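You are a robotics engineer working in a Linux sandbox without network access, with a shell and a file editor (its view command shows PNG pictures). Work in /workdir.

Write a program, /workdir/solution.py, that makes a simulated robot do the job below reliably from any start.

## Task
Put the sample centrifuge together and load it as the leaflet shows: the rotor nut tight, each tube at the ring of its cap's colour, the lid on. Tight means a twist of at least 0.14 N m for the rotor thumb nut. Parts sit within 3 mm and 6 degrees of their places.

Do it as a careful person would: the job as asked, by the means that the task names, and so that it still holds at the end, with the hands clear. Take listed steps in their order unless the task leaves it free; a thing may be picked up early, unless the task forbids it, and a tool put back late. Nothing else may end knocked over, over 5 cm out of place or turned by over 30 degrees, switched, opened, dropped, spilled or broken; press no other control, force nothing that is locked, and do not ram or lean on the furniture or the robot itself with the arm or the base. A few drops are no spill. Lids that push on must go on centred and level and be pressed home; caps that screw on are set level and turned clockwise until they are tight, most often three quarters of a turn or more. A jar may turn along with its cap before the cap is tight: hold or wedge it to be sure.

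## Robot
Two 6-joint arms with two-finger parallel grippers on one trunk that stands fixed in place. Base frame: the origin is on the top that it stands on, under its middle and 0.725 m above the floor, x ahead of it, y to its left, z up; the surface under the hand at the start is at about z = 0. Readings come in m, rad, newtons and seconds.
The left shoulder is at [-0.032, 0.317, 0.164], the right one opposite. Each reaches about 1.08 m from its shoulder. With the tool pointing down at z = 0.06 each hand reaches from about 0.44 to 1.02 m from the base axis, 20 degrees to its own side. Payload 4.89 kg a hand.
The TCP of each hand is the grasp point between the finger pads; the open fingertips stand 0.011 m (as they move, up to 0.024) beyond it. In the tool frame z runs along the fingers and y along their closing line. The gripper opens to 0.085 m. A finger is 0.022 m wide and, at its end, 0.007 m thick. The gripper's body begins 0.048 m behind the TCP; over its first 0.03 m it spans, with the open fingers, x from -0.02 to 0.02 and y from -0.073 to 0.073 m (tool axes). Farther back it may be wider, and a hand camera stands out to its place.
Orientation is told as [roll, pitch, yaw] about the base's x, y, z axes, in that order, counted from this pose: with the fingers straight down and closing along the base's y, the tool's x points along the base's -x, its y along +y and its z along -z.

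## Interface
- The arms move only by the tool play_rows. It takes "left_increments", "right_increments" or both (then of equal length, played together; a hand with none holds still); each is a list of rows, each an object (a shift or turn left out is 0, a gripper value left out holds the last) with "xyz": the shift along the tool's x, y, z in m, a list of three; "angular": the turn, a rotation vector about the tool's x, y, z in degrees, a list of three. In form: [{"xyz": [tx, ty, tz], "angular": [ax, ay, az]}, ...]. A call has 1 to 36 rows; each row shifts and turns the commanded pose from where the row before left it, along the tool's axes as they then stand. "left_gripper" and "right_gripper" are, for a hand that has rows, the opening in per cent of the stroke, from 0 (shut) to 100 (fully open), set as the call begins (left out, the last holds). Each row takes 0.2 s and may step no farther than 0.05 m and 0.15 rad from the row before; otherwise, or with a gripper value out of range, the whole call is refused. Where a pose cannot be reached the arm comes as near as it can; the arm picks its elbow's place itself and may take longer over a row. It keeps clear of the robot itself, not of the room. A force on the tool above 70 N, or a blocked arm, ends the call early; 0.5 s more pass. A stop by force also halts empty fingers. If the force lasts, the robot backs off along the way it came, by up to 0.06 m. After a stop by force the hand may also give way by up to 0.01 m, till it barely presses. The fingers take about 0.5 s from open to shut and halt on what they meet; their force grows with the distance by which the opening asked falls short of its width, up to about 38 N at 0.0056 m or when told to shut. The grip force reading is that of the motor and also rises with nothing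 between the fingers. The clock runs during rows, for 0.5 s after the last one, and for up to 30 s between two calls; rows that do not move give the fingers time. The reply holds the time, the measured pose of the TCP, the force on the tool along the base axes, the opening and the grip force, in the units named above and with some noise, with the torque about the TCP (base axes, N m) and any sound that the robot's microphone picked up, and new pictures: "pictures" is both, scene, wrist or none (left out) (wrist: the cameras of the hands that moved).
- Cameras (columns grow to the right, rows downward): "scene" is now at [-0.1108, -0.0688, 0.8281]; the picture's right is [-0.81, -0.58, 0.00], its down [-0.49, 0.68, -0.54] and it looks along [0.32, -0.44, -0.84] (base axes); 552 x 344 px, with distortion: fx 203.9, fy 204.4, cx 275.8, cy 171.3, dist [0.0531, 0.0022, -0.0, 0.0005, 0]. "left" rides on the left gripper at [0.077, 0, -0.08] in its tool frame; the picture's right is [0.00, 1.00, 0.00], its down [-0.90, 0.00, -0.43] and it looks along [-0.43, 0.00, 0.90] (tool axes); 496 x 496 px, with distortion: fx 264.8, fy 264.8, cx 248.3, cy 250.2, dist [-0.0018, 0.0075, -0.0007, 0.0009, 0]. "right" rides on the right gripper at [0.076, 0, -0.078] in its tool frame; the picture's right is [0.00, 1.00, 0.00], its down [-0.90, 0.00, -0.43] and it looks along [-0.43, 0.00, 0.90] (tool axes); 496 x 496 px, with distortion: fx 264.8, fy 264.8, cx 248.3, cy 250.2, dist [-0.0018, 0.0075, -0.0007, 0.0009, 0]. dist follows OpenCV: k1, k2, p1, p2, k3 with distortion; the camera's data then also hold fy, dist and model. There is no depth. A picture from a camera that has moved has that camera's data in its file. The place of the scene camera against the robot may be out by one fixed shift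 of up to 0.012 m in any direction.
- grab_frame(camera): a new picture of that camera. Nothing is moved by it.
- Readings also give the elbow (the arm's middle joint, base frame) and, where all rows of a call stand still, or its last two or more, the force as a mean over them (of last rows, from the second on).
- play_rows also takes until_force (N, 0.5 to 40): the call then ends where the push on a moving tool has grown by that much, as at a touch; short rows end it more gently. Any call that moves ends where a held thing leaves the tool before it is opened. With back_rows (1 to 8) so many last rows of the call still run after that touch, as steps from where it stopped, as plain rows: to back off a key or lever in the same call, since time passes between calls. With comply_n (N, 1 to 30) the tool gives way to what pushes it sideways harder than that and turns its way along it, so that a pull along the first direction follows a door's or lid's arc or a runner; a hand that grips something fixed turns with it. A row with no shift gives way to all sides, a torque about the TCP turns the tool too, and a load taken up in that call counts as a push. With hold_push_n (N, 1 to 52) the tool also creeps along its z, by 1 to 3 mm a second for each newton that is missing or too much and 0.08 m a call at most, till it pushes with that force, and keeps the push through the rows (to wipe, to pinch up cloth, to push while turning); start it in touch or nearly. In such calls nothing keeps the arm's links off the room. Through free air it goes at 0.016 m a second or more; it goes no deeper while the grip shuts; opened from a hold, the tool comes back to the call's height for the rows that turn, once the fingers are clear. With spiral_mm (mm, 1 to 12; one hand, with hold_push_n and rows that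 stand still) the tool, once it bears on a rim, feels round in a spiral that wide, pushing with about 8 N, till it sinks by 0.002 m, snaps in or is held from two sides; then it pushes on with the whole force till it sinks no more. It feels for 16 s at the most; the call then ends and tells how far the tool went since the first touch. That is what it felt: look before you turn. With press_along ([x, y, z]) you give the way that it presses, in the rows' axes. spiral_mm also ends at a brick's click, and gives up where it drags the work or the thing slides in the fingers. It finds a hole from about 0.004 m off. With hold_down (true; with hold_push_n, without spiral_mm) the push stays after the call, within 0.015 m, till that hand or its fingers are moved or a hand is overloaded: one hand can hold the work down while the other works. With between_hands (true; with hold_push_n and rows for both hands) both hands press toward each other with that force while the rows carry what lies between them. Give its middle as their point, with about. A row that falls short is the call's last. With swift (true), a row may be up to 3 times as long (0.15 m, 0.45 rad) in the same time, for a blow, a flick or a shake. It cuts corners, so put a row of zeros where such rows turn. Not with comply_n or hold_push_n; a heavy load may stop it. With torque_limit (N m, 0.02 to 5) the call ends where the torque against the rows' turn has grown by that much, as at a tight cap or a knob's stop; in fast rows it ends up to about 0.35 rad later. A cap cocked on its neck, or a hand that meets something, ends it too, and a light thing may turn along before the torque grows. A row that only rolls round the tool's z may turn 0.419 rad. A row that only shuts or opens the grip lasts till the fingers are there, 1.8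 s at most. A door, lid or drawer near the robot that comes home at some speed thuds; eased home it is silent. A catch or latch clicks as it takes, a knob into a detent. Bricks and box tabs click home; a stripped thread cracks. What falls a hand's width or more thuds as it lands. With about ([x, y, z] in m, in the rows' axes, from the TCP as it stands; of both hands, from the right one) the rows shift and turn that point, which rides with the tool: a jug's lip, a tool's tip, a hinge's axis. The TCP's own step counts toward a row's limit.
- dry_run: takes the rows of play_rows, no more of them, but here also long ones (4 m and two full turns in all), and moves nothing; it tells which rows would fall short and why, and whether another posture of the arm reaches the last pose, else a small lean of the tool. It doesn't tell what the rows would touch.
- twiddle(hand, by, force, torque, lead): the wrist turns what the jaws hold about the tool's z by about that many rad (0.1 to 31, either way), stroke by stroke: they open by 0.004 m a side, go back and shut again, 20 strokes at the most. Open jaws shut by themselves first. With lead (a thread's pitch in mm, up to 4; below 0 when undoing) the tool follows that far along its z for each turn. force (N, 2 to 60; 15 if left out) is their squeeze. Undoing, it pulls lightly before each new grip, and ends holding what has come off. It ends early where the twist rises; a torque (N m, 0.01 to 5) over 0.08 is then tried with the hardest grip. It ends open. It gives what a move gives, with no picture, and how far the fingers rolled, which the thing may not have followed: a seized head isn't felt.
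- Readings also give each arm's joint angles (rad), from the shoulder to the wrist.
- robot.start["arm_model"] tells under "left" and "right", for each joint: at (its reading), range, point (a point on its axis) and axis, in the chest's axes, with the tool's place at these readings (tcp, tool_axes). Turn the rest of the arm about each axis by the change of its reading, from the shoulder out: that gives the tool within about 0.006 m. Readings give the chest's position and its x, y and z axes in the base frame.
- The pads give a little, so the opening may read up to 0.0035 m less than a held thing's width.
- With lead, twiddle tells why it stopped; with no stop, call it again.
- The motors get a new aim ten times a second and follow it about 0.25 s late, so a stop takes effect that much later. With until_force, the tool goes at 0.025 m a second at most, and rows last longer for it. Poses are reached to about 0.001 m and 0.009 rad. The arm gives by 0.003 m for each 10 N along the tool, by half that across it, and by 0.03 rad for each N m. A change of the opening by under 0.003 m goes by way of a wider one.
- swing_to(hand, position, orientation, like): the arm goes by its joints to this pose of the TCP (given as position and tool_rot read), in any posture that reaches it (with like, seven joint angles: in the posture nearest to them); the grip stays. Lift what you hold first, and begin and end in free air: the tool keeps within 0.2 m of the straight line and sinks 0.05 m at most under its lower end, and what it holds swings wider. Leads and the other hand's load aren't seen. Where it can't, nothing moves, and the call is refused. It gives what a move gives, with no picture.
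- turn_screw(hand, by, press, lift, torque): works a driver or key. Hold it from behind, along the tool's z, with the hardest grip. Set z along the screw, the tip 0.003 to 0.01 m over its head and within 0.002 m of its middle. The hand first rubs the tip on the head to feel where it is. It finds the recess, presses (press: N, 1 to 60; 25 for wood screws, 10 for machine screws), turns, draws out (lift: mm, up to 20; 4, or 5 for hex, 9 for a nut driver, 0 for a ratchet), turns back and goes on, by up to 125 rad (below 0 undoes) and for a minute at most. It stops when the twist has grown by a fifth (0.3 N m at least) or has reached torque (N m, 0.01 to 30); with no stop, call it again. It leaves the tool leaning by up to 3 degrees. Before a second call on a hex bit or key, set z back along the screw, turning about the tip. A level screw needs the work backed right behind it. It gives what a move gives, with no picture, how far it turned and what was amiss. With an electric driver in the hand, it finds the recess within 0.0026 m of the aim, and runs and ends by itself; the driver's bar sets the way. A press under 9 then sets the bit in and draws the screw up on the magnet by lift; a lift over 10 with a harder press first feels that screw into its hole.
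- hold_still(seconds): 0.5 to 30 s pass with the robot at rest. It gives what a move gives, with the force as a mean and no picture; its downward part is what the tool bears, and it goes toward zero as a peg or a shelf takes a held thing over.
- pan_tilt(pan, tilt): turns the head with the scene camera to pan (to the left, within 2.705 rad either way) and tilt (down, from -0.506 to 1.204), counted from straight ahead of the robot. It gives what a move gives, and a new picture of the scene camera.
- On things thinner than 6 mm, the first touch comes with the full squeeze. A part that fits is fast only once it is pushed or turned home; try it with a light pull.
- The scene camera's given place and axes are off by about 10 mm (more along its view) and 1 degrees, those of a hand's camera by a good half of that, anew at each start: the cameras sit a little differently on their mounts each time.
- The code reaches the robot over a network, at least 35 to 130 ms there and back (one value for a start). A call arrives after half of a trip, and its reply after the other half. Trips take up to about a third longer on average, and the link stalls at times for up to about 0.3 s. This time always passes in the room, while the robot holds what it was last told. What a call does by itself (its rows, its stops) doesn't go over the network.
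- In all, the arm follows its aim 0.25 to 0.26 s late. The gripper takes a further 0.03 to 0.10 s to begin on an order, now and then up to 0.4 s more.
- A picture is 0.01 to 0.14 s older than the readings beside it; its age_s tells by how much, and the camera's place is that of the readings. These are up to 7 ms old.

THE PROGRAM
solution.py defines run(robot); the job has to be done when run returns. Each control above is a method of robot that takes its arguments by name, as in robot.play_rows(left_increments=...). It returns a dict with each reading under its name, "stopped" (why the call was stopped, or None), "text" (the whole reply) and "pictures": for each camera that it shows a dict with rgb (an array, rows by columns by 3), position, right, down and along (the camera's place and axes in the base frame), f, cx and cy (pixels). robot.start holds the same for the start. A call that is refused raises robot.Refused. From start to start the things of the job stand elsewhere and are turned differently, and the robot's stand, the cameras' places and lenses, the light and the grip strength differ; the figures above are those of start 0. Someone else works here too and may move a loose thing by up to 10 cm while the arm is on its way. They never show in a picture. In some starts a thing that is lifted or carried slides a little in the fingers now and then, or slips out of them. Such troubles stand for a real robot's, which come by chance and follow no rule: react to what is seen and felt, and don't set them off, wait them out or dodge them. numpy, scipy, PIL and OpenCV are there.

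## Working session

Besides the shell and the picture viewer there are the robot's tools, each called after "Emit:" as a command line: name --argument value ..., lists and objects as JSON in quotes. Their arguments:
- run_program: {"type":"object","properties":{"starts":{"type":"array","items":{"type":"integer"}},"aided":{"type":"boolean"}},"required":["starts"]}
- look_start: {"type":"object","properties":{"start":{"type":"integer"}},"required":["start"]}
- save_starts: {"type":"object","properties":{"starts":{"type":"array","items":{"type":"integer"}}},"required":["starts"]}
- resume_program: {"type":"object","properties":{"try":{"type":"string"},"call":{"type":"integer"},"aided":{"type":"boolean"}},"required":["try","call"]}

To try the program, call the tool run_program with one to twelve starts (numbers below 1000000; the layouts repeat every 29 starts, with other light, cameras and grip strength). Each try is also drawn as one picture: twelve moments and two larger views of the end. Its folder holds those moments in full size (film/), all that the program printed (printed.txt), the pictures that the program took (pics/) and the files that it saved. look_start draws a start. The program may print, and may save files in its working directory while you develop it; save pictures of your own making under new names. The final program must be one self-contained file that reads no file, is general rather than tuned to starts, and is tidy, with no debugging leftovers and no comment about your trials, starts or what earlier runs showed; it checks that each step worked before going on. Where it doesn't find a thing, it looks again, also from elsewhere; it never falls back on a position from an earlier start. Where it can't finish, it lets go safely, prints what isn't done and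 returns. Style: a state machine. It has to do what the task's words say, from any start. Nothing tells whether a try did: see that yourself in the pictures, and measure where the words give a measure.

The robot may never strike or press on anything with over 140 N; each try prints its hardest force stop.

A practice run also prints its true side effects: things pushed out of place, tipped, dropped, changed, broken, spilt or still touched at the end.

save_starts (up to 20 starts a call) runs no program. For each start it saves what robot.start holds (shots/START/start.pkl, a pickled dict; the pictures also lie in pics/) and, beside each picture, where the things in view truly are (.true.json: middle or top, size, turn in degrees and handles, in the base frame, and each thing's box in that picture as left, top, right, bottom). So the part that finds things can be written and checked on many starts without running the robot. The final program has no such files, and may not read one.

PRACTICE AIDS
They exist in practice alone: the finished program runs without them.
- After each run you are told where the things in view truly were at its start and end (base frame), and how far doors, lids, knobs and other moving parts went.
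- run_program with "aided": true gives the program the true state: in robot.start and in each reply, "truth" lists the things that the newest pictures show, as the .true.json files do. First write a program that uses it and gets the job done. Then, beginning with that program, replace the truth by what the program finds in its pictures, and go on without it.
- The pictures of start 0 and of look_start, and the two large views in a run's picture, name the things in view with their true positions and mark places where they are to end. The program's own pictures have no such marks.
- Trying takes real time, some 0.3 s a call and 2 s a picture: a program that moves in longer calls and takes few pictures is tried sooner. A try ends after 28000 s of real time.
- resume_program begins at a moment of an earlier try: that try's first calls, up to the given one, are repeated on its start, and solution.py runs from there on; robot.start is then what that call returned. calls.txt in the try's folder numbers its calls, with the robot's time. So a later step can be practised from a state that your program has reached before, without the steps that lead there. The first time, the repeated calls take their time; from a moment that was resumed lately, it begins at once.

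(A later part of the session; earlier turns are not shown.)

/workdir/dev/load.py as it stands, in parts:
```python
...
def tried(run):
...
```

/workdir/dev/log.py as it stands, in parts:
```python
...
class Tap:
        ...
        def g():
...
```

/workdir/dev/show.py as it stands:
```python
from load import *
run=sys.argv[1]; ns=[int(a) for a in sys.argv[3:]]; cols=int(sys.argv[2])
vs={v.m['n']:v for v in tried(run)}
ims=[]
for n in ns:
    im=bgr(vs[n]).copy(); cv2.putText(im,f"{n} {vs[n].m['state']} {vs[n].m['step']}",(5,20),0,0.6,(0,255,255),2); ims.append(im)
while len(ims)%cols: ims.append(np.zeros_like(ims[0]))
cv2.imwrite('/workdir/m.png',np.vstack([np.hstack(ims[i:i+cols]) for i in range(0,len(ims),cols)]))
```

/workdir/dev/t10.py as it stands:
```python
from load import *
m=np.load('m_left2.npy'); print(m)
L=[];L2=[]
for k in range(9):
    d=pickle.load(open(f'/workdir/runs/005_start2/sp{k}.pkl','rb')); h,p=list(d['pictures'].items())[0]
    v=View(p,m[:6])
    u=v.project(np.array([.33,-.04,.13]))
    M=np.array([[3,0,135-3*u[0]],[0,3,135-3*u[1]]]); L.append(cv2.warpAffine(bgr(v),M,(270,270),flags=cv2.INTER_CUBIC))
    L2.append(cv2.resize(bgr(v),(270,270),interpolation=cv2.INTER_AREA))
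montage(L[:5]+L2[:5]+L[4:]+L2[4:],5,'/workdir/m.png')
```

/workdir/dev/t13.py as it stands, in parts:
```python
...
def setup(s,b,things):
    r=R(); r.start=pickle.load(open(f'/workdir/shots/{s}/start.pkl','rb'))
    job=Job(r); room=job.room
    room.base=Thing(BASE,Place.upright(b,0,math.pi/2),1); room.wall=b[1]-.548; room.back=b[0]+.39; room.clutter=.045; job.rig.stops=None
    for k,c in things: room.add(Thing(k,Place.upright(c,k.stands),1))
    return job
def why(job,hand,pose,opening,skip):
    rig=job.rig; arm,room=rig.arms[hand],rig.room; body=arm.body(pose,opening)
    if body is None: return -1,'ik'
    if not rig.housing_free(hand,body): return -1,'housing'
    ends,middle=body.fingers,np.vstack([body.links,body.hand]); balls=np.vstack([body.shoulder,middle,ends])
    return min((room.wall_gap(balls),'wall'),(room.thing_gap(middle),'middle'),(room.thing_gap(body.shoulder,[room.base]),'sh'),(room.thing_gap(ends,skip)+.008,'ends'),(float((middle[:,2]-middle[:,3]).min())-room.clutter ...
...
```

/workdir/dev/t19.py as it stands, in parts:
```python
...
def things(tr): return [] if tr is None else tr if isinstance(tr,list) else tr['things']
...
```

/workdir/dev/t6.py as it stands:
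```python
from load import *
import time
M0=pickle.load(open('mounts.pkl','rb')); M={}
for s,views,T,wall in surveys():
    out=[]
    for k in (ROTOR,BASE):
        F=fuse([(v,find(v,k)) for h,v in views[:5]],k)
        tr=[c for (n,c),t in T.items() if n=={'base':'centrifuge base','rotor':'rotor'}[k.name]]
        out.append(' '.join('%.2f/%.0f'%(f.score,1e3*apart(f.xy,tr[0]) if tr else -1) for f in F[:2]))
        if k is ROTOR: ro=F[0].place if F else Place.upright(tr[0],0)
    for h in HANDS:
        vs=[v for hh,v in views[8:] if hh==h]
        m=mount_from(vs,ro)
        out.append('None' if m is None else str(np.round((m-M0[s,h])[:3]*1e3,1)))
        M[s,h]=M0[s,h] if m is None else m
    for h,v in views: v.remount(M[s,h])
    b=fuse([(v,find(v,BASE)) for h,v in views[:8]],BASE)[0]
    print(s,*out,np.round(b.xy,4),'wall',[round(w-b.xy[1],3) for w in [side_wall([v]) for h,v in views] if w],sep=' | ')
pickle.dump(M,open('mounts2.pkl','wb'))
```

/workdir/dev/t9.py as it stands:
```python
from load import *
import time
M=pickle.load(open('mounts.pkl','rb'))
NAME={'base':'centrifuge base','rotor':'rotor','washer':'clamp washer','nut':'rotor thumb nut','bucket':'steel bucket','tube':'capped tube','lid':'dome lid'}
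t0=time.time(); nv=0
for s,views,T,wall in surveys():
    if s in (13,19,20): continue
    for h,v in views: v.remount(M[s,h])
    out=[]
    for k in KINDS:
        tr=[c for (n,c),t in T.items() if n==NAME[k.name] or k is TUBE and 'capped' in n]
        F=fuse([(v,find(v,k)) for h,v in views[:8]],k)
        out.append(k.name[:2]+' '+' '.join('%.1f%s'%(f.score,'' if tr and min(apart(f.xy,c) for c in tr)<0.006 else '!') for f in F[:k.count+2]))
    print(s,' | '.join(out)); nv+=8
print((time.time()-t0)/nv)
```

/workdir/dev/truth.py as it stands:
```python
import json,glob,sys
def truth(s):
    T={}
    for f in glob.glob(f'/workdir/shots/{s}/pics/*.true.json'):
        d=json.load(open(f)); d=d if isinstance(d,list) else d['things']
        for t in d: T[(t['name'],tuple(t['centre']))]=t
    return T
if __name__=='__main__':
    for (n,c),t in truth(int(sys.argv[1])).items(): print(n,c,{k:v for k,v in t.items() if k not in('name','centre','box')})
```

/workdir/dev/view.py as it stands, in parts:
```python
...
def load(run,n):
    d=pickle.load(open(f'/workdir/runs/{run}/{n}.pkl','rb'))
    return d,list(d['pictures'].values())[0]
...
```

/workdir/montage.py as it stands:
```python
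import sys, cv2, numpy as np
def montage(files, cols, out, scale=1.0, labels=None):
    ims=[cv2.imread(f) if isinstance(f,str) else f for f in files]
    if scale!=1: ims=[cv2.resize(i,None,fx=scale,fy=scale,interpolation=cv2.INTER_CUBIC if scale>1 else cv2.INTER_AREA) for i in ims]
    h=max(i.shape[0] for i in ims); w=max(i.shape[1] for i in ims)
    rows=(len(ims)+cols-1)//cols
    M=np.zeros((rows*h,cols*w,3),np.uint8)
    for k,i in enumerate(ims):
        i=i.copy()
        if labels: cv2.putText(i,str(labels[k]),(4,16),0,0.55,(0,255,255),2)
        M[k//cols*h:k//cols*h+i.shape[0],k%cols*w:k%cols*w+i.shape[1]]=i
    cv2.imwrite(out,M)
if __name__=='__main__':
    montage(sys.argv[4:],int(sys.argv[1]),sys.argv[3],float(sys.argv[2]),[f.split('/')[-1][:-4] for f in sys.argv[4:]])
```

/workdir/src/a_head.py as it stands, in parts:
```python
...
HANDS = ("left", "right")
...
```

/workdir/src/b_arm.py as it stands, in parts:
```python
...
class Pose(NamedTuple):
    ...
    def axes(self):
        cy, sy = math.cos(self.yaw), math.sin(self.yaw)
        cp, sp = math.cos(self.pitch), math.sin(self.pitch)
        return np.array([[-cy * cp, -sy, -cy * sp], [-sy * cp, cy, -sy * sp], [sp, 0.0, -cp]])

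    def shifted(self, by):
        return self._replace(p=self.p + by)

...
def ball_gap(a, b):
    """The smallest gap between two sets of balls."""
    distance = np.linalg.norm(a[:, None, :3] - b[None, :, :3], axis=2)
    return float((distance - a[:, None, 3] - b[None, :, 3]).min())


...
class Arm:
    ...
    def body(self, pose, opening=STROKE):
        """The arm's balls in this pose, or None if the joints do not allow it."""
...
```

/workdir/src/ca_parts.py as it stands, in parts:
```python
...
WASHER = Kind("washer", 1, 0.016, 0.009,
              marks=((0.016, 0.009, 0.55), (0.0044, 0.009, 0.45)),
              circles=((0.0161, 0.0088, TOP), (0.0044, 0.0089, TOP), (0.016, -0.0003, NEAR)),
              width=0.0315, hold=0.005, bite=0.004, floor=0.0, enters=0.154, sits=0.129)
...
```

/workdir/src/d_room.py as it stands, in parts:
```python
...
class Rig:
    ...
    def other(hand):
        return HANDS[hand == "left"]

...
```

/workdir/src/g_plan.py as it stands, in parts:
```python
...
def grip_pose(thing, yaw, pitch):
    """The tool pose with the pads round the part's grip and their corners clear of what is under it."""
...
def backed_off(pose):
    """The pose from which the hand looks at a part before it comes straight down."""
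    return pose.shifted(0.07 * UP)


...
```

View /workdir/m.png

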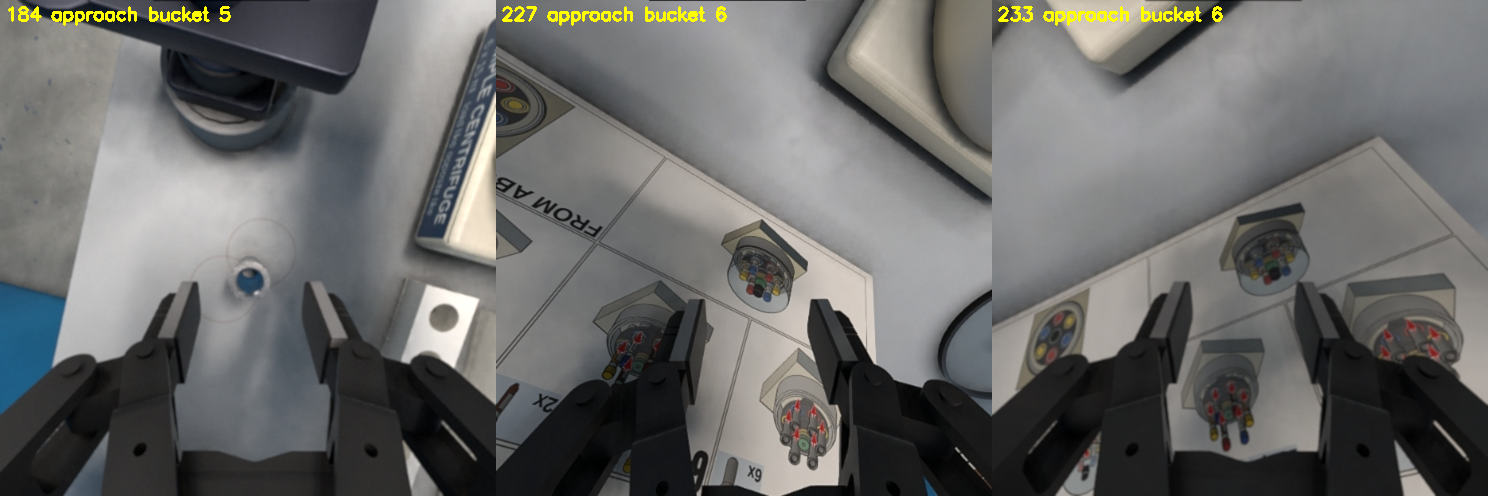

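```bash
cd /workdir; grep -n -A70 'CHOOSE \[washer\]' runs/022_start51/log.txt | cut -c1-330 | head -90; cat dev/t13.py dev/t12.py dev/z1.py
```

```text
56:CHOOSE [washer] #60 t=234 cpu=76
57-  plan 17.51 right [ 0.1494 -0.4874]  -0.52 0.68 False
58-APPROACH [washer] #60 t=234 cpu=77
59-    #61 dry right hand would fall short: row 19, 21 (row 19: the arm would meet the robot's body; short by 0.021 m and 0.052 rad; no clear posture reaches the last pose from here; it does with the tool turned by [-0.175, 0.105, 0.157] rad about the base axes)
60-  TROUBLE the right arm would fall short
61-RECOVER [washer] #61 t=234 cpu=78
62-    #62 r 2  p[ 0.3302 -0.4382  0.2122] r[ 0.    -0.002 -1.026] w0.0845 F[1.0, -1.6, -0.7] e[ 0.   1.5 -1.3] 
63:CHOOSE [washer] #62 t=237 cpu=78
64-  plan 21.0 right [ 0.1494 -0.4874]  -1.05 0.76 False
65-APPROACH [washer] #62 t=237 cpu=79
66-    #63 dry right hand would fall short: row 26, 27, 28, 29, 30 (row 26: the arm would meet the robot's body; short by 0.01 m and 0.035 rad; another posture of the arm reaches the last pose)
67-  TROUBLE the right arm would fall short
68-RECOVER [washer] #63 t=237 cpu=81
69-    #64 r 2  p[ 0.3303 -0.4368  0.2123] r[ 0.    -0.002 -1.026] w0.0845 F[0.2, -0.1, 0.0] e[ 0.1  1.4 -1.2] 
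70:CHOOSE [washer] #64 t=241 cpu=81
71-  plan 22.6 right [ 0.1494 -0.4874]  2.36 -0.6 False
72-APPROACH [washer] #64 t=241 cpu=82
73-    #65 dry right hand would fall short: row 23, 24, 25, 26, 27 (row 23: the arm would meet the robot's body; short by 0.006 m and 0.052 rad; no clear posture reaches the last pose from here; it does with the tool turned by [-0.157, 0.157, 0.14] rad about the ba
74-  TROUBLE the right arm would fall short
75-RECOVER [washer] #65 t=241 cpu=83
76-    #66 r 2  p[ 0.3294 -0.4361  0.2134] r[ 0.    -0.002 -1.026] w0.0845 F[-0.6, -0.3, -0.6] e[-0.9  0.7 -0.1] 
77:CHOOSE [washer] #66 t=244 cpu=83
78-  plan 29.21 right [ 0.1494 -0.4874]  -0.52 0.68 False
79-APPROACH [washer] #66 t=244 cpu=83
80-    #67 dry right hand would fall short: row 19, 21 (row 19: the arm would meet the robot's body; short by 0.02 m and 0.052 rad; no clear posture reaches the last pose from here; it does with the tool turned by [-0.175, 0.105, 0.157] rad about the base axes)
81-  TROUBLE the right arm would fall short
82-RECOVER [washer] #67 t=244 cpu=85
83-    #68 r 2  p[ 0.3288 -0.4352  0.2133] r[ 0.    -0.002 -1.026] w0.0845 F[0.4, -0.8, -0.7] e[-0.6  0.9 -0.2] 
84:CHOOSE [washer] #68 t=247 cpu=85
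85-  plan 32.6 right [ 0.1494 -0.4874]  2.36 -0.6 False
86-APPROACH [washer] #68 t=247 cpu=85
87-    #69 dry right hand would fall short: row 23, 24, 25, 26, 27 (row 23: the arm would meet the robot's body; short by 0.006 m and 0.052 rad; no clear posture reaches the last pose from here; it does with the tool turned by [-0.157, 0.157, 0.14] rad about the ba
88-  TROUBLE the right arm would fall short
89-RECOVER [washer] #69 t=247 cpu=86
90-    #70 r 2  p[ 0.3282 -0.4346  0.2131] r[ 0.    -0.002 -1.026] w0.0845 F[0.7, -0.5, -0.2] e[-0.6  0.6 -0.4] 
91:CHOOSE [washer] #70 t=250 cpu=86
92-  plan 33.7 right [ 0.1494 -0.4874]  -1.05 0.76 False
93-APPROACH [washer] #70 t=250 cpu=87
94-    #71 dry right hand would fall short: row 26, 27, 28, 29, 30 (row 26: the arm would meet the robot's body; short by 0.011 m and 0.052 rad; another posture of the arm reaches the last pose)
95-  TROUBLE the right arm would fall short
96-RECOVER [washer] #71 t=250 cpu=89
97-    #72 r 2  p[ 0.3274 -0.434   0.2133] r[ 0.    -0.002 -1.026] w0.0845 F[-0.4, -0.1, 1.1] e[-0.8  0.6 -0.2] 
98:CHOOSE [washer] #72 t=254 cpu=89
99-  plan 36.66 right [ 0.1494 -0.4874]  -0.26 0.6 False
100-APPROACH [washer] #72 t=254 cpu=90
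101-    #73 dry right hand would fall short: row 16, 17, 18, 19 (row 16: the arm would meet the robot's body; short by 0.016 m and 0.035 rad; no clear posture reaches the last pose from here; it does with the tool turned by [-0.209, 0.052, 0.14] rad about the base a
102-  TROUBLE the right arm would fall short
103-RECOVER [washer] #73 t=254 cpu=91
104-    #74 r 2  p[ 0.3268 -0.4332  0.2133] r[ 0.    -0.002 -1.026] w0.0845 F[-0.5, 0.0, 0.2] e[-0.6  0.8 -0.2] 
105:CHOOSE [washer] #74 t=257 cpu=91
106-  plan 43.6 right [ 0.1494 -0.4874]  2.36 -0.6 False
107-APPROACH [washer] #74 t=257 cpu=91
108-    #75 dry right hand would fall short: row 23, 24, 25, 26, 27 (row 23: the arm would meet the robot's body; short by 0.007 m and 0.07 rad; no clear posture reaches the last pose from here; it does with the tool turned by [-0.157, 0.157, 0.14] rad about the bas
109-  TROUBLE the right arm would fall short
110-RECOVER [washer] #75 t=257 cpu=92
111-    #76 r 2  p[ 0.326  -0.4324  0.2129] r[ 0.    -0.002 -1.026] w0.0845 F[0.6, -0.2, 0.3] e[-0.8  0.8 -0.6] 
112:CHOOSE [washer] #76 t=260 cpu=92
113-  plan 44.7 right [ 0.1494 -0.4874]  -1.05 0.76 False
114-APPROACH [washer] #76 t=260 cpu=93
115-    #77 dry right hand would fall short: row 26, 27, 28, 29, 30 (row 26: the arm would meet the robot's body; short by 0.01 m and 0.035 rad; another posture of the arm reaches the last pose)
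116-  TROUBLE the right arm would fall short
117-RECOVER [washer] #77 t=260 cpu=95
118-    #78 r 2  p[ 0.3253 -0.4318  0.2129] r[ 0.    -0.002 -1.026] w0.0845 F[0.3, -0.3, 0.1] e[-0.7  0.6 -0.6] 
119:CHOOSE [washer] #78 t=263 cpu=95
120-  plan 47.66 right [ 0.1494 -0.4874]  -0.26 0.6 False
121-APPROACH [washer] #78 t=263 cpu=96
122-    #79 dry right hand would fall short: row 16, 17, 18, 19 (row 16: the arm would meet the robot's body; short by 0.016 m and 0.035 rad; no clear posture reaches the last pose from here; it does with the tool turned by [-0.209, 0.052, 0.14] rad about the base a
123-  TROUBLE the right arm would fall short
124-RECOVER [washer] #79 t=263 cpu=97
125-    #80 r 2  p[ 0.3246 -0.4313  0.2129] r[ 0.    -0.002 -1.026] w0.0845 F[0.2, 0.1, 0.3] e[-0.7  0.5 -0.6] 
126:CHOOSE [washer] #80 t=266 cpu=97
127-  plan 52.21 right [ 0.1494 -0.4874]  -0.79 0.76 False
128-APPROACH [washer] #80 t=266 cpu=97
129-    #82 r 23 {'right_gripper': 60.588235294117645} p[ 0.1562 -0.4944  0.0965] r[-0.005  0.759 -0.791] w0.0521 F[0.2, 0.8, -0.4] e[-0.8  0.7 -0.1] 
130-  fit washer [ 0.1497 -0.4871  0.    ] d [0.4 0.3 0. ] yaw 0.000 match 1.00 shown 1.00
131-GRIP [washer] #82 t=274 cpu=99
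132-    #83 r 16 {'until_force': 5} p[ 0.1562 -0.4943  0.0924] r[-0.005  0.759 -0.791] w0.0521 F[-0.3, 0.0, -0.3] e[-1.9  1.1 65.8] right hand out of reach, approached as far as the arm can: row 2 (row 2: the arm would meet the robot's body; short by 0.005 m and 0.0 rad)
133-    #84 r 1  p[ 0.1582 -0.495   0.0958] r[ 0.005  0.759 -0.775] w0.0521 F[0.4, 0.9, -0.6] e[ 0.8 -0.2 -0.8] 
134-  TROUBLE the fingers met something on their way to the washer
135-RECOVER [washer] #84 t=276 cpu=99
136-    #85 r 9  p[ 0.1591 -0.4947  0.213 ] r[ 0.002  0.761 -0.772] w0.0521 F[0.1, 0.8, 0.1] e[ 0.9  0.3 -0.5] 
137:CHOOSE [washer] #85 t=278 cpu=99
138-  plan 55.4 right [ 0.1497 -0.4871]  2.36 -0.6 False
139-APPROACH [washer] #85 t=278 cpu=100
140-    #86 dry right hand would fall short: row 28, 29, 30 (row 28: the arm would meet the robot's body; short by 0.014 m and 0.087 rad; no clear posture reaches the last pose from here; it does with the tool turned by [-0.157, 0.157, 0.14] rad about the base axes)
141-  TROUBLE the right arm would fall short
142-RECOVER [washer] #86 t=278 cpu=101
143-    #87 r 2  p[ 0.1592 -0.4948  0.2129] r[ 0.002  0.761 -0.772] w0.0521 F[0.4, 1.2, 0.9] e[ 0.1 -0.1 -0.6] 
144-FINISH [washer] #87 t=281 cpu=101
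145-    #88 r 9  p[ 0.3203 -0.5707  0.3613] r[ 0.     0.003 -0.52 ] w0.0521 F[0.0, 0.3, -0.4] e[ 0.5 -0.7  1.3] 
from load import *
class R: pass
def setup(s,b,things):
    r=R(); r.start=pickle.load(open(f'/workdir/shots/{s}/start.pkl','rb'))
    job=Job(r); room=job.room
    room.base=Thing(BASE,Place.upright(b,0,math.pi/2),1); room.wall=b[1]-.548; room.back=b[0]+.39; room.clutter=.045; job.rig.stops=None
    for k,c in things: room.add(Thing(k,Place.upright(c,k.stands),1))
    return job
def why(job,hand,pose,opening,skip):
    rig=job.rig; arm,room=rig.arms[hand],rig.room; body=arm.body(pose,opening)
    if body is None: return -1,'ik'
    if not rig.housing_free(hand,body): return -1,'housing'
    ends,middle=body.fingers,np.vstack([body.links,body.hand]); balls=np.vstack([body.shoulder,middle,ends])
    return min((room.wall_gap(balls),'wall'),(room.thing_gap(middle),'middle'),(room.thing_gap(body.shoulder,[room.base]),'sh'),(room.thing_gap(ends,skip)+.008,'ends'),(float((middle[:,2]-middle[:,3]).min())-room.clutter+.015,'clutter'),(arm.self_gap(body,NO_BALLS)-.008,'self'),(ball_gap(balls,Room.POLE)-.008,'pole'))
if __name__=='__main__':
  for s,b,k,c in ((3,(.23,.01),BUCKET,(.089,-.001)),(22,(.33,-.44),WASHER,(.15,-.487)),(17,(.28,.01),BUCKET,(.421,.02))):
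    job=setup(s,b,[(k,c)]); t=job.room.things[0]; res=[]
    for h in HANDS:
        for pitch in np.arange(-1.2,1.3,.1):
            for yaw in YAWS:
                p=grip_pose(t,yaw,pitch); g=min(why(job,h,p,k.width+.02,[t]),why(job,h,backed_off(p),k.width+.02,[t]),why(job,h,lifted(p,k),k.width,[t])); res.append((round(g[0],4),g[1],h,round(pitch,2),round(math.degrees(yaw))))
    print(s,sorted(res,reverse=True)[:8])
# offline planner test on layouts with whole truth
from load import *
import time
from truth import truth
NAMES={'rotor':ROTOR,'clamp washer':WASHER,'rotor thumb nut':NUT,'steel bucket':BUCKET,'dome lid':LID,'red capped tube':TUBE,'blue capped tube':TUBE,'yellow capped tube':TUBE}
class R: pass
for s,views,T,wall in surveys():
    if len(sys.argv)>1 and str(s) not in sys.argv[1:]: continue
    r=R(); r.start=pickle.load(open(f'/workdir/shots/{s}/start.pkl','rb'))
    job=Job(r); room=job.room
    b=([c for n,c in T if n=='centrifuge base']+[(.33,round(wall+.55,2))])[0]
    room.base=Thing(BASE,Place.upright(b,0,math.pi/2),1); room.wall=b[1]-.548; room.back=b[0]+.39; room.clutter=.045; job.rig.stops=None
    for (n,c),t in T.items():
        if n in NAMES:
            k=NAMES[n]
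            if not any(x.kind is k and apart(x.xy,c)<0.01 for x in room.things): room.add(Thing(k,Place.upright(c,k.stands,math.radians(t['yaw'])),1,n.split()[0] if k is TUBE else ''))
    M=pickle.load(open('/workdir/dev/mounts2.pkl','rb'))
    for h,v in views:
        v.hand=h; v.remount(np.array(M[s,h])) if (s,h) in M else None; job.scout.note(v)
    job.rotor=Place.upright(b,.103,math.pi/2); job.ring_colours=['red','red','yellow','yellow','blue','blue']
    out=[]; t0=time.time()
    while job.steps:
        try:
            p=job.planner.best(job.candidates(),job.seat()); o=f'{job.kind.name[:2]}:{p.hand[0]}{p.pose.pitch or ""}({p.cost:.1f})'
            room.remove(p.thing)
            if not p.direct:
                sp=next(job.planner.set_downs(p.hand,job.kind,held_as(p.thing,p.pose),job.seat()),None)
                o+='>'+('NOSPOT' if sp is None else '%.2f,%.2f'%tuple(sp.p[:2]))
        except (Trouble,IndexError) as e: o=f'{job.kind.name[:2]}:FAIL'
        out.append(o); job.steps.pop(0)
    print(s,b[:2],' '.join(out),'%.0fs'%(time.time()-t0))
    if len(sys.argv)>1: cv2.imwrite('/workdir/m.png',np.clip(job.scout.bare[::-1,::-1]*3000,0,255).astype(np.uint8))
    if len(sys.argv)>1: print('  left:',[(t.kind.name,t.xy) for t in room.things])
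from load import *
def crop(v,kind,place,half,scale,overlay=True):
    c=v.project(place.at(kind.height/2*UP)); 
    im=draw(v,kind,place,scale=scale) if overlay else cv2.resize(bgr(v),None,fx=scale,fy=scale,interpolation=cv2.INTER_CUBIC)
    im=cv2.copyMakeBorder(im,500,500,500,500,0); x,y=(c*scale+500).astype(int); h=half*scale
    return im[y-h:y+h,x-h:x+h]
if __name__=='__main__':
    rows=[[],[]]
    for run in ('020_start9','021_start2','021_start3','021_start23'):
        vs=tried(run)
        a=[v for v in vs if v.m['state']=='approach' and v.m['step']=='nut'][-1]
        c=[v for v in vs if v.m['state']=='carry' and v.m['step']=='nut'][0]
        rows[0].append(crop(a,NUT,Place(*a.m['thing']),45,4,False))
        rows[1].append(crop(c,NUT,Place(*c.m['held']).carried_by(Place(*c.tool)),60,3))
    cv2.imwrite('/workdir/m.png',np.vstack([np.hstack(r) for r in rows]))
```

View /workdir/runs/022_start51/film.png

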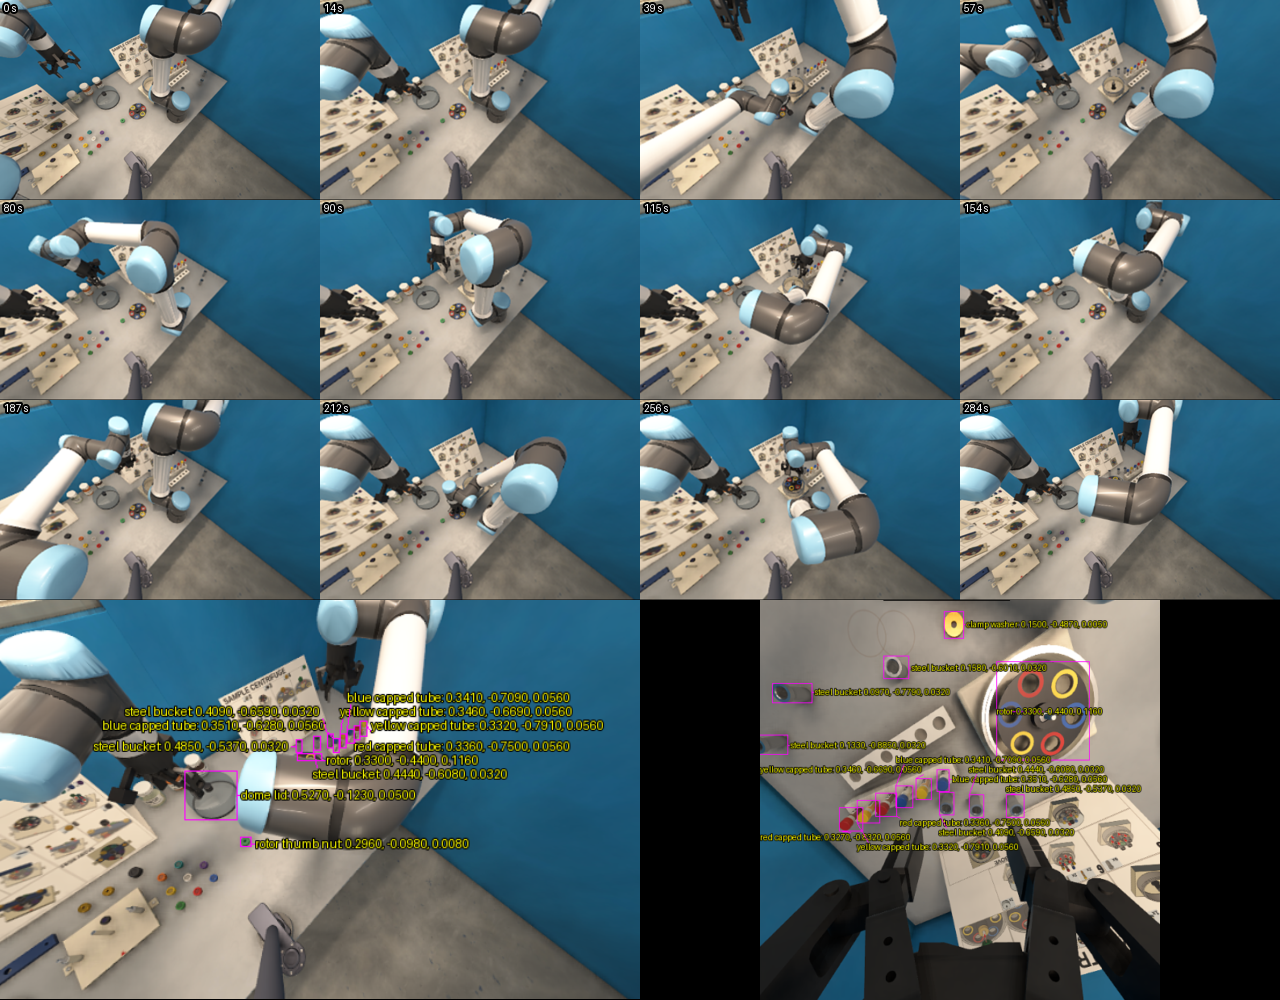

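```bash
cd /workdir; ls shots; ls runs/022_start51; python3 - <<'E'
import pickle
for s in (22,0,3):
    st=pickle.load(open(f'shots/{s}/start.pkl','rb'))
    print(s,[ (h,st['arm_model'][h]['point'][0]) for h in ('left','right')], st.get('chest position'), st['right_joint angles'])
print(st['arm_model']['right'])
E
grep -n 'SURVEY' -A1 runs/022_start51/log.txt | cut -c1-900; grep -v '^    #' runs/021_start22/log.txt | cut -c1-200 | sed -n 14,60p
```

```text
0
1
10
11
12
13
14
15
16
17
18
19
2
20
21
22
23
24
25
26
27
28
3
4
5
6
7
8
9
calls.txt
film
film.png
log.txt
pics
printed.txt
solution.py
views.pkl
22 [('left', [0.06, 0.42, 0.0]), ('right', [0.06, -0.42, 0.0])] [-0.0, 0.0001, 0.1639] [-0.457, -0.346, 0.0, 1.868, 1.522, 1.571, -0.457]
0 [('left', [0.06, 0.42, 0.0]), ('right', [0.06, -0.42, 0.0])] [-0.0001, -0.0, 0.164] [-1.545, 0.026, 0.0, 1.501, 1.527, 1.571, -1.545]
3 [('left', [0.06, 0.42, 0.0]), ('right', [0.06, -0.42, 0.0])] [0.0, 0.0, 0.1641] [0.009, -0.087, 0.0, 1.721, 1.634, 1.571, 0.009]
{'at': [0.0089, -0.08692, 0.0, 1.72037, 1.63345, 1.57062, 0.0089], 'range': [[-2.96706, 2.96706], [-1.65806, 1.95477], [0.0, 0.0], [0.03491, 2.86234], [-1.15192, 4.76475], [-2.96706, 2.96706], [-3.05433, 3.05433]], 'point': [[0.06, -0.42, 0.0], [0.0588, -0.282, 0.0], [0.0588, -0.282, 0.0], [0.0231, -0.4133, 0.4234], [0.4143, -0.4099, 0.3989], [0.4131, -0.2829, 0.3989], [0.5131, -0.282, 0.2989]], 'axis': [[0.0, 0.0, 1.0], [-0.0089, 1.0, 0.0], [0.0, 0.0, 0.0], [-0.0089, 1.0, 0.0], [0.0089, -1.0, 0.0], [-1.0, -0.0089, -0.0001], [0.0001, 0.0001, -1.0]], 'slides': [False, False, False, False, False, False, False], 'tcp': [0.5131, -0.2819, 0.1569], 'tool_axes': [[-1.0, 0.0001, -0.0001], [0.0001, 1.0, 0.0001], [0.0001, 0.0001, -1.0]]}
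27:SURVEY [rotor] #36 t=115 cpu=21
28-    #38 r 20 {'right_gripper': 99.99999999999999} p[ 0.2208 -0.6999  0.2901] r[-0.004  0.253 -0.002] w0.085 F[0.3, -0.6, 0.1] e[0.8 0.1 0.1] 
CARRY [rotor] #34 t=224 cpu=78
  in_hand rotor d [-0.4 -1.  -0.1] turn [-0.004 -0.002  0.002] match 0.93
FIT [rotor] #35 t=228 cpu=79
CHECK [rotor] #42 t=241 cpu=79
  fit rotor [ 0.3294 -0.4403  0.1032] d [-2.1  2.   0.2] yaw 1.562 match 0.98 shown 1.00
CHOOSE [washer] #43 t=243 cpu=79
  plan 14.36 right [ 0.1485 -0.4868]  -0.52 0.68 False
APPROACH [washer] #43 t=243 cpu=79
  fit washer [ 0.1484 -0.487   0.    ] d [-0.1 -0.2  0. ] yaw 0.000 match 0.89 shown 1.00
GRIP [washer] #44 t=248 cpu=80
  TROUBLE the fingers met something on their way to the washer
RECOVER [washer] #46 t=252 cpu=80
CHOOSE [washer] #47 t=255 cpu=80
  plan 16.36 right [ 0.1484 -0.487 ]  -0.52 0.68 False
APPROACH [washer] #47 t=255 cpu=81
  fit washer [ 0.1483 -0.4869  0.    ] d [-0.1  0.1  0. ] yaw 0.000 match 0.87 shown 1.00
GRIP [washer] #48 t=257 cpu=81
  TROUBLE the fingers met something on their way to the washer
RECOVER [washer] #50 t=261 cpu=81
CHOOSE [washer] #51 t=264 cpu=81
  plan 18.36 right [ 0.1483 -0.4869]  -0.52 0.68 False
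APPROACH [washer] #51 t=264 cpu=82
  fit washer [ 0.1485 -0.4868  0.    ] d [0.2 0.1 0. ] yaw 0.000 match 0.87 shown 1.00
GRIP [washer] #52 t=267 cpu=82
  TROUBLE the fingers met something on their way to the washer
RECOVER [washer] #54 t=271 cpu=82
CHOOSE [washer] #55 t=273 cpu=82
  plan 20.16 right [ 0.1485 -0.4868]  -0.52 0.68 False
APPROACH [washer] #55 t=273 cpu=83
  fit washer [ 0.1487 -0.487   0.    ] d [ 0.1 -0.2  0. ] yaw 0.000 match 0.91 shown 1.00
GRIP [washer] #56 t=276 cpu=83
  TROUBLE the fingers met something on their way to the washer
RECOVER [washer] #58 t=279 cpu=83
CHOOSE [washer] #59 t=282 cpu=83
  plan 22.16 right [ 0.1487 -0.487 ]  -0.52 0.68 False
APPROACH [washer] #59 t=282 cpu=84
  fit washer [ 0.1487 -0.487   0.    ] d [0.1 0.  0. ] yaw 0.000 match 0.89 shown 1.00
GRIP [washer] #60 t=284 cpu=84
  TROUBLE the fingers met something on their way to the washer
RECOVER [washer] #62 t=289 cpu=84
CHOOSE [washer] #63 t=291 cpu=84
  plan 24.16 right [ 0.1487 -0.487 ]  -0.52 0.68 False
APPROACH [washer] #63 t=291 cpu=85
  fit washer [ 0.1485 -0.4869  0.    ] d [-0.3  0.   0. ] yaw 0.000 match 0.87 shown 1.00
GRIP [washer] #64 t=294 cpu=85
  TROUBLE the fingers met something on their way to the washer
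RECOVER [washer] #66 t=298 cpu=85
```

```bash
cd /workdir/dev; cat > t22.py <<'E'
from t13 import *
job=setup(22,(.33,-.44),[(WASHER,(.1497,-.4871))]); t=job.room.things[0]; k=WASHER
for h in HANDS:
    res=[]
    for pitch in np.arange(-1.3,1.35,.1):
        for yaw in np.radians(np.arange(-180,180,7.5)):
            p=grip_pose(t,yaw,pitch); o=job.rig.arms[job.rig.other(h)].column
            def w(q):
                b=job.rig.arms[h].body(q,k.width+.02)
                return min(why(job,h,q,k.width+.02,[t]),(ball_gap(b.balls,o)-.008,'othercol')) if b else (-1,'ik')
            g0=w(p); g=min(g0,w(backed_off(p))); g2=min(g0,w(p.shifted(-.07*p.axes[:,2])))
            res.append((round(g0[0],4),g0[1],round(g[0],4),g[1],round(g2[0],4),g2[1],round(pitch,2),round(math.degrees(yaw))))
    print(h); [print('  ',r) for r in sorted(res,reverse=True)[:12]]
E
python3 t22.py
```

```text
left
   (-0.0105, 'pole', -0.0106, 'pole', -0.0194, 'middle', np.float64(1.0), 60)
   (-0.0114, 'pole', -0.0114, 'pole', -0.015, 'middle', np.float64(0.9), 53)
   (-0.0155, 'middle', -0.0155, 'middle', -0.0155, 'middle', np.float64(0.8), 45)
   (-0.0162, 'middle', -0.0162, 'middle', -0.0275, 'middle', np.float64(1.0), 53)
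   (-0.0184, 'pole', -0.0184, 'pole', -0.0184, 'pole', np.float64(0.9), 60)
   (-0.0193, 'pole', -0.0193, 'pole', -0.0193, 'pole', np.float64(0.8), 53)
   (-0.0207, 'pole', -0.0207, 'pole', -0.0207, 'pole', np.float64(0.7), 38)
   (-0.0208, 'pole', -0.0208, 'pole', -0.0208, 'pole', np.float64(1.0), 68)
   (-0.0211, 'clutter', -0.0211, 'clutter', -0.0211, 'clutter', np.float64(1.1), 68)
   (-0.0211, 'clutter', -0.0211, 'clutter', -0.0211, 'clutter', np.float64(1.1), 60)
   (-0.0211, 'clutter', -0.0211, 'clutter', -0.0374, 'middle', np.float64(1.1), 53)
   (-0.0216, 'middle', -0.0216, 'middle', -0.0216, 'middle', np.float64(0.9), 45)
right
   (0.0066, 'self', 0.0066, 'self', 0.0066, 'self', np.float64(0.7), -45)
   (0.0058, 'middle', 0.0058, 'middle', 0.0058, 'middle', np.float64(0.7), -38)
   (0.0044, 'clutter', 0.0044, 'clutter', 0.0044, 'clutter', np.float64(-0.6), 135)
   (0.0044, 'clutter', 0.0044, 'clutter', 0.0044, 'clutter', np.float64(-0.6), 128)
   (0.003, 'middle', 0.003, 'middle', 0.003, 'middle', np.float64(0.7), -30)
   (0.0025, 'middle', 0.0025, 'middle', 0.0025, 'middle', np.float64(0.8), -60)
   (0.0024, 'middle', 0.0024, 'middle', 0.0024, 'middle', np.float64(0.6), -15)
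   (0.0023, 'self', 0.0023, 'self', 0.0023, 'self', np.float64(0.6), -22)
   (0.0012, 'middle', 0.0012, 'middle', 0.0012, 'middle', np.float64(0.8), -53)
   (0.0009, 'middle', 0.0009, 'middle', 0.0009, 'middle', np.float64(0.8), -45)
   (0.0008, 'self', 0.0008, 'self', 0.0008, 'self', np.float64(0.7), -53)
   (0.0007, 'middle', 0.0007, 'middle', 0.0007, 'middle', np.float64(0.7), -22)
```

```bash
cd /workdir; grep -A12 'CHOOSE \[washer\] #43' runs/021_start22/log.txt | cut -c1-420; grep -n "def backed_off" -A4 runs/021_start22/solution.py; ls runs/021_start22/film; sed -n 44,48p runs/021_start22/calls.txt | cut -c1-300
```

```text
CHOOSE [washer] #43 t=243 cpu=79
  plan 14.36 right [ 0.1485 -0.4868]  -0.52 0.68 False
APPROACH [washer] #43 t=243 cpu=79
    #44 r 17 {'right_gripper': 60.588235294117645} p[ 0.2043 -0.5176  0.0941] r[ 0.001  0.673 -0.522] w0.052 F[0.7, -0.5, 0.6] e[1.7 0.4 0.8] 
  fit washer [ 0.1484 -0.487   0.    ] d [-0.1 -0.2  0. ] yaw 0.000 match 0.89 shown 1.00
GRIP [washer] #44 t=248 cpu=80
    #45 r 19 {'until_force': 5} p[ 0.178  -0.5049  0.0581] r[ 0.004  0.672 -0.52 ] w0.052 F[-0.3, 0.2, 1.1] e[ 23.2 -13.2  30.9] stopped in row 12 (right hand): the force on the tool changed by as much as was asked; the commanded pose now lies on the row's line, as far along as the tool got
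    #46 r 2  p[ 0.203  -0.5167  0.0933] r[-0.011  0.681 -0.527] w0.052 F[0.3, 0.4, -1.4] e[0.5 1.5 0. ] 
  TROUBLE the fingers met something on their way to the washer
RECOVER [washer] #46 t=252 cpu=80
    #47 r 10  p[ 0.2044 -0.5149  0.214 ] r[-0.009  0.681 -0.527] w0.052 F[-0.8, -0.5, 1.3] e[1.4 1.8 0.5] 
CHOOSE [washer] #47 t=255 cpu=80
  plan 16.36 right [ 0.1484 -0.487 ]  -0.52 0.68 False
1308:def backed_off(pose):
1309-    """The pose from which the hand looks at a part before it goes straight in."""
1310-    along = pose.axes[:, 2]
1311-    return pose.shifted(-max(0.06, (pose.p[2] + TIP * along[2] - 0.075) / along[2]) * along)
1312-
00_0s.png
01_20s.png
02_42s.png
03_55s.png
04_77s.png
05_105s.png
06_160s.png
07_180s.png
08_221s.png
09_248s.png
10_291s.png
11_321s.png
44 247.6 s play_rows
45 250.9 s play_rows
46 251.9 s play_rows
47 254.6 s play_rows
48 257.1 s play_rows
```

```bash
cd /workdir/dev; ls -t | head -60; for f in t5.py t6.py t7.py t8.py t9.py t10.py t11.py; do [ -f $f ] && { echo "== $f"; head -3 $f | cut -c1-160; }; done; cat truth.py
```

```text
t22.py
t12.py
log.py
t21.py
load.py
t26.py
t25.py
t24.py
z3.py
t19.py
t23.py
z2.py
z1.py
show.py
t20.py
t18.py
t17.py
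t16.py
t15.py
t14.py
ed.py
t13.py
table.py
mounts2.pkl
t6.py
t11.py
t10.py
t9.py
det.pkl
t8.py
t7.py
mounts.pkl
t5.py
e1.py
h.py
truth.py
p1.py
t3.py
t4.py
t2.py
t1.py
m8.py
m_right2.npy
m7.py
m6.py
m5.py
m4.py
m3.py
m_left2.npy
m2.py
m1.py
fit0.py
view.py
lib.py
== t5.py
from load import *
import random
random.seed(1)
== t6.py
from load import *
import time
M0=pickle.load(open('mounts.pkl','rb')); M={}
== t7.py
from load import *
M=pickle.load(open('mounts.pkl','rb'))
bad={(13,'left'),(19,'right'),(20,'left')}
== t8.py
from load import *
import time
M=pickle.load(open('mounts.pkl','rb'))
== t9.py
from load import *
import time
M=pickle.load(open('mounts.pkl','rb'))
== t10.py
from load import *
m=np.load('m_left2.npy'); print(m)
L=[];L2=[]
== t11.py
from load import *
L=[]
for r,n in (('018','bucket_held'),('018','bucket_above'),('018','tube_held'),('018','tube_above'),('014','washer_held'),('014','washer_above'),('014','nut_above
import json,glob,sys
def truth(s):
    T={}
    for f in glob.glob(f'/workdir/shots/{s}/pics/*.true.json'):
        d=json.load(open(f)); d=d if isinstance(d,list) else d['things']
        for t in d: T[(t['name'],tuple(t['centre']))]=t
    return T
if __name__=='__main__':
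    for (n,c),t in truth(int(sys.argv[1])).items(): print(n,c,{k:v for k,v in t.items() if k not in('name','centre','box')})
```

```bash
cd /workdir/dev; python3 - <<'E'
from load import *
vs=tried('022_start35')
L=[(v.m['n'],v.m['state'],v.m['step']) for v in vs if v.m['n']>190]
print(L)
for v in vs:
    if v.m['n']>200:
        print(v.m['n'],[(t['name'],t['centre'],{k:x for k,x in t.items() if k not in('name','centre','box')}) for t in v.m['truth'] if 'bucket' in t['name'] and t['centre'][2]<0.03])
E
grep -n -A8 'GRIP \[bucket 6\]' ../runs/022_start35/log.txt | cut -c1-300 | head -12
```

```text
[]
232:GRIP [bucket 6] #175 t=649 cpu=102
233-    #176 r 16 {'until_force': 5} p[ 0.2917 -0.4544  0.0715] r[ 0.    -0.171 -1.574] w0.0484 F[-0.1, 0.3, 0.0] e[-1.   0.5 -0.8] 
234-    #177 r 4 {'right_gripper': 0.0} p[ 0.2917 -0.4544  0.0718] r[ 0.    -0.173 -1.574] w0.0267 F[0.4, 0.0, -0.1] e[-1.   0.5 -0.5] 
235-    #178 r 6  p[ 0.2918 -0.4536  0.1416] r[ 0.    -0.171 -1.574] w0.0001 F[-1.2, 0.1, -1.6] e[-0.2  0.2 -0.7] 
236-  TROUBLE the bucket did not come up
237-RECOVER [bucket 6] #178 t=656 cpu=102
238-    #179 r 3 {'right_gripper': 56.47058823529411} p[ 0.2918 -0.4536  0.1415] r[ 0.    -0.171 -1.574] w0.0478 F[0.7, 0.4, 0.5] e[-0.2  0.2 -0.8] 
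239-    #180 r 6  p[ 0.2912 -0.4531  0.2122] r[ 0.    -0.171 -1.574] w0.0478 F[0.3, -1.3, 0.7] e[-0.6  0.5 -1.3] 
240-SEARCH [bucket 6] #180 t=659 cpu=102
```

```bash
cd /workdir/dev; cat t9.py; python3 - <<'E'
from load import *
vs=tried('022_start35')
L=[(v.m['n'],v.m['state'],v.m['step']) for v in vs if v.m['n']>170]
print(L)
for v in vs:
    if v.m['n']>180:
        print(v.m['n'],[t for t in v.m['truth'] if 'bucket' in t['name'] and t['centre'][2]<0.03])
E
python3 show.py 022_start35 3 175 182 185 
```

```text
from load import *
import time
M=pickle.load(open('mounts.pkl','rb'))
NAME={'base':'centrifuge base','rotor':'rotor','washer':'clamp washer','nut':'rotor thumb nut','bucket':'steel bucket','tube':'capped tube','lid':'dome lid'}
t0=time.time(); nv=0
for s,views,T,wall in surveys():
    if s in (13,19,20): continue
    for h,v in views: v.remount(M[s,h])
    out=[]
    for k in KINDS:
        tr=[c for (n,c),t in T.items() if n==NAME[k.name] or k is TUBE and 'capped' in n]
        F=fuse([(v,find(v,k)) for h,v in views[:8]],k)
        out.append(k.name[:2]+' '+' '.join('%.1f%s'%(f.score,'' if tr and min(apart(f.xy,c) for c in tr)<0.006 else '!') for f in F[:k.count+2]))
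    print(s,' | '.join(out)); nv+=8
print((time.time()-t0)/nv)
[(173, 'check', 'bucket 5'), (175, 'approach', 'bucket 6'), (182, 'search', 'bucket 6'), (185, 'search', 'bucket 6'), (188, 'search', 'bucket 6'), (190, 'search', 'bucket 6')]
182 [{'name': 'steel bucket', 'centre': [0.334, -0.407, 0.012], 'size': [0.028, 0.027, 0.063], 'yaw': -131.0, 'tilt': 87, 'foot_top_z': [-0.002, 0.027]}]
185 [{'name': 'steel bucket', 'centre': [0.334, -0.407, 0.012], 'size': [0.028, 0.027, 0.063], 'yaw': -131.0, 'tilt': 87, 'foot_top_z': [-0.002, 0.027]}]
188 [{'name': 'steel bucket', 'centre': [0.334, -0.407, 0.012], 'size': [0.028, 0.027, 0.063], 'yaw': -131.0, 'tilt': 87, 'foot_top_z': [-0.002, 0.027]}]
190 [{'name': 'steel bucket', 'centre': [0.334, -0.407, 0.012], 'size': [0.028, 0.027, 0.063], 'yaw': -131.0, 'tilt': 87, 'foot_top_z': [-0.002, 0.027]}]
```

```bash
cd /workdir/dev; python3 show.py 022_start35 3 175 182 185 188 190
```

```text
(no output)
```

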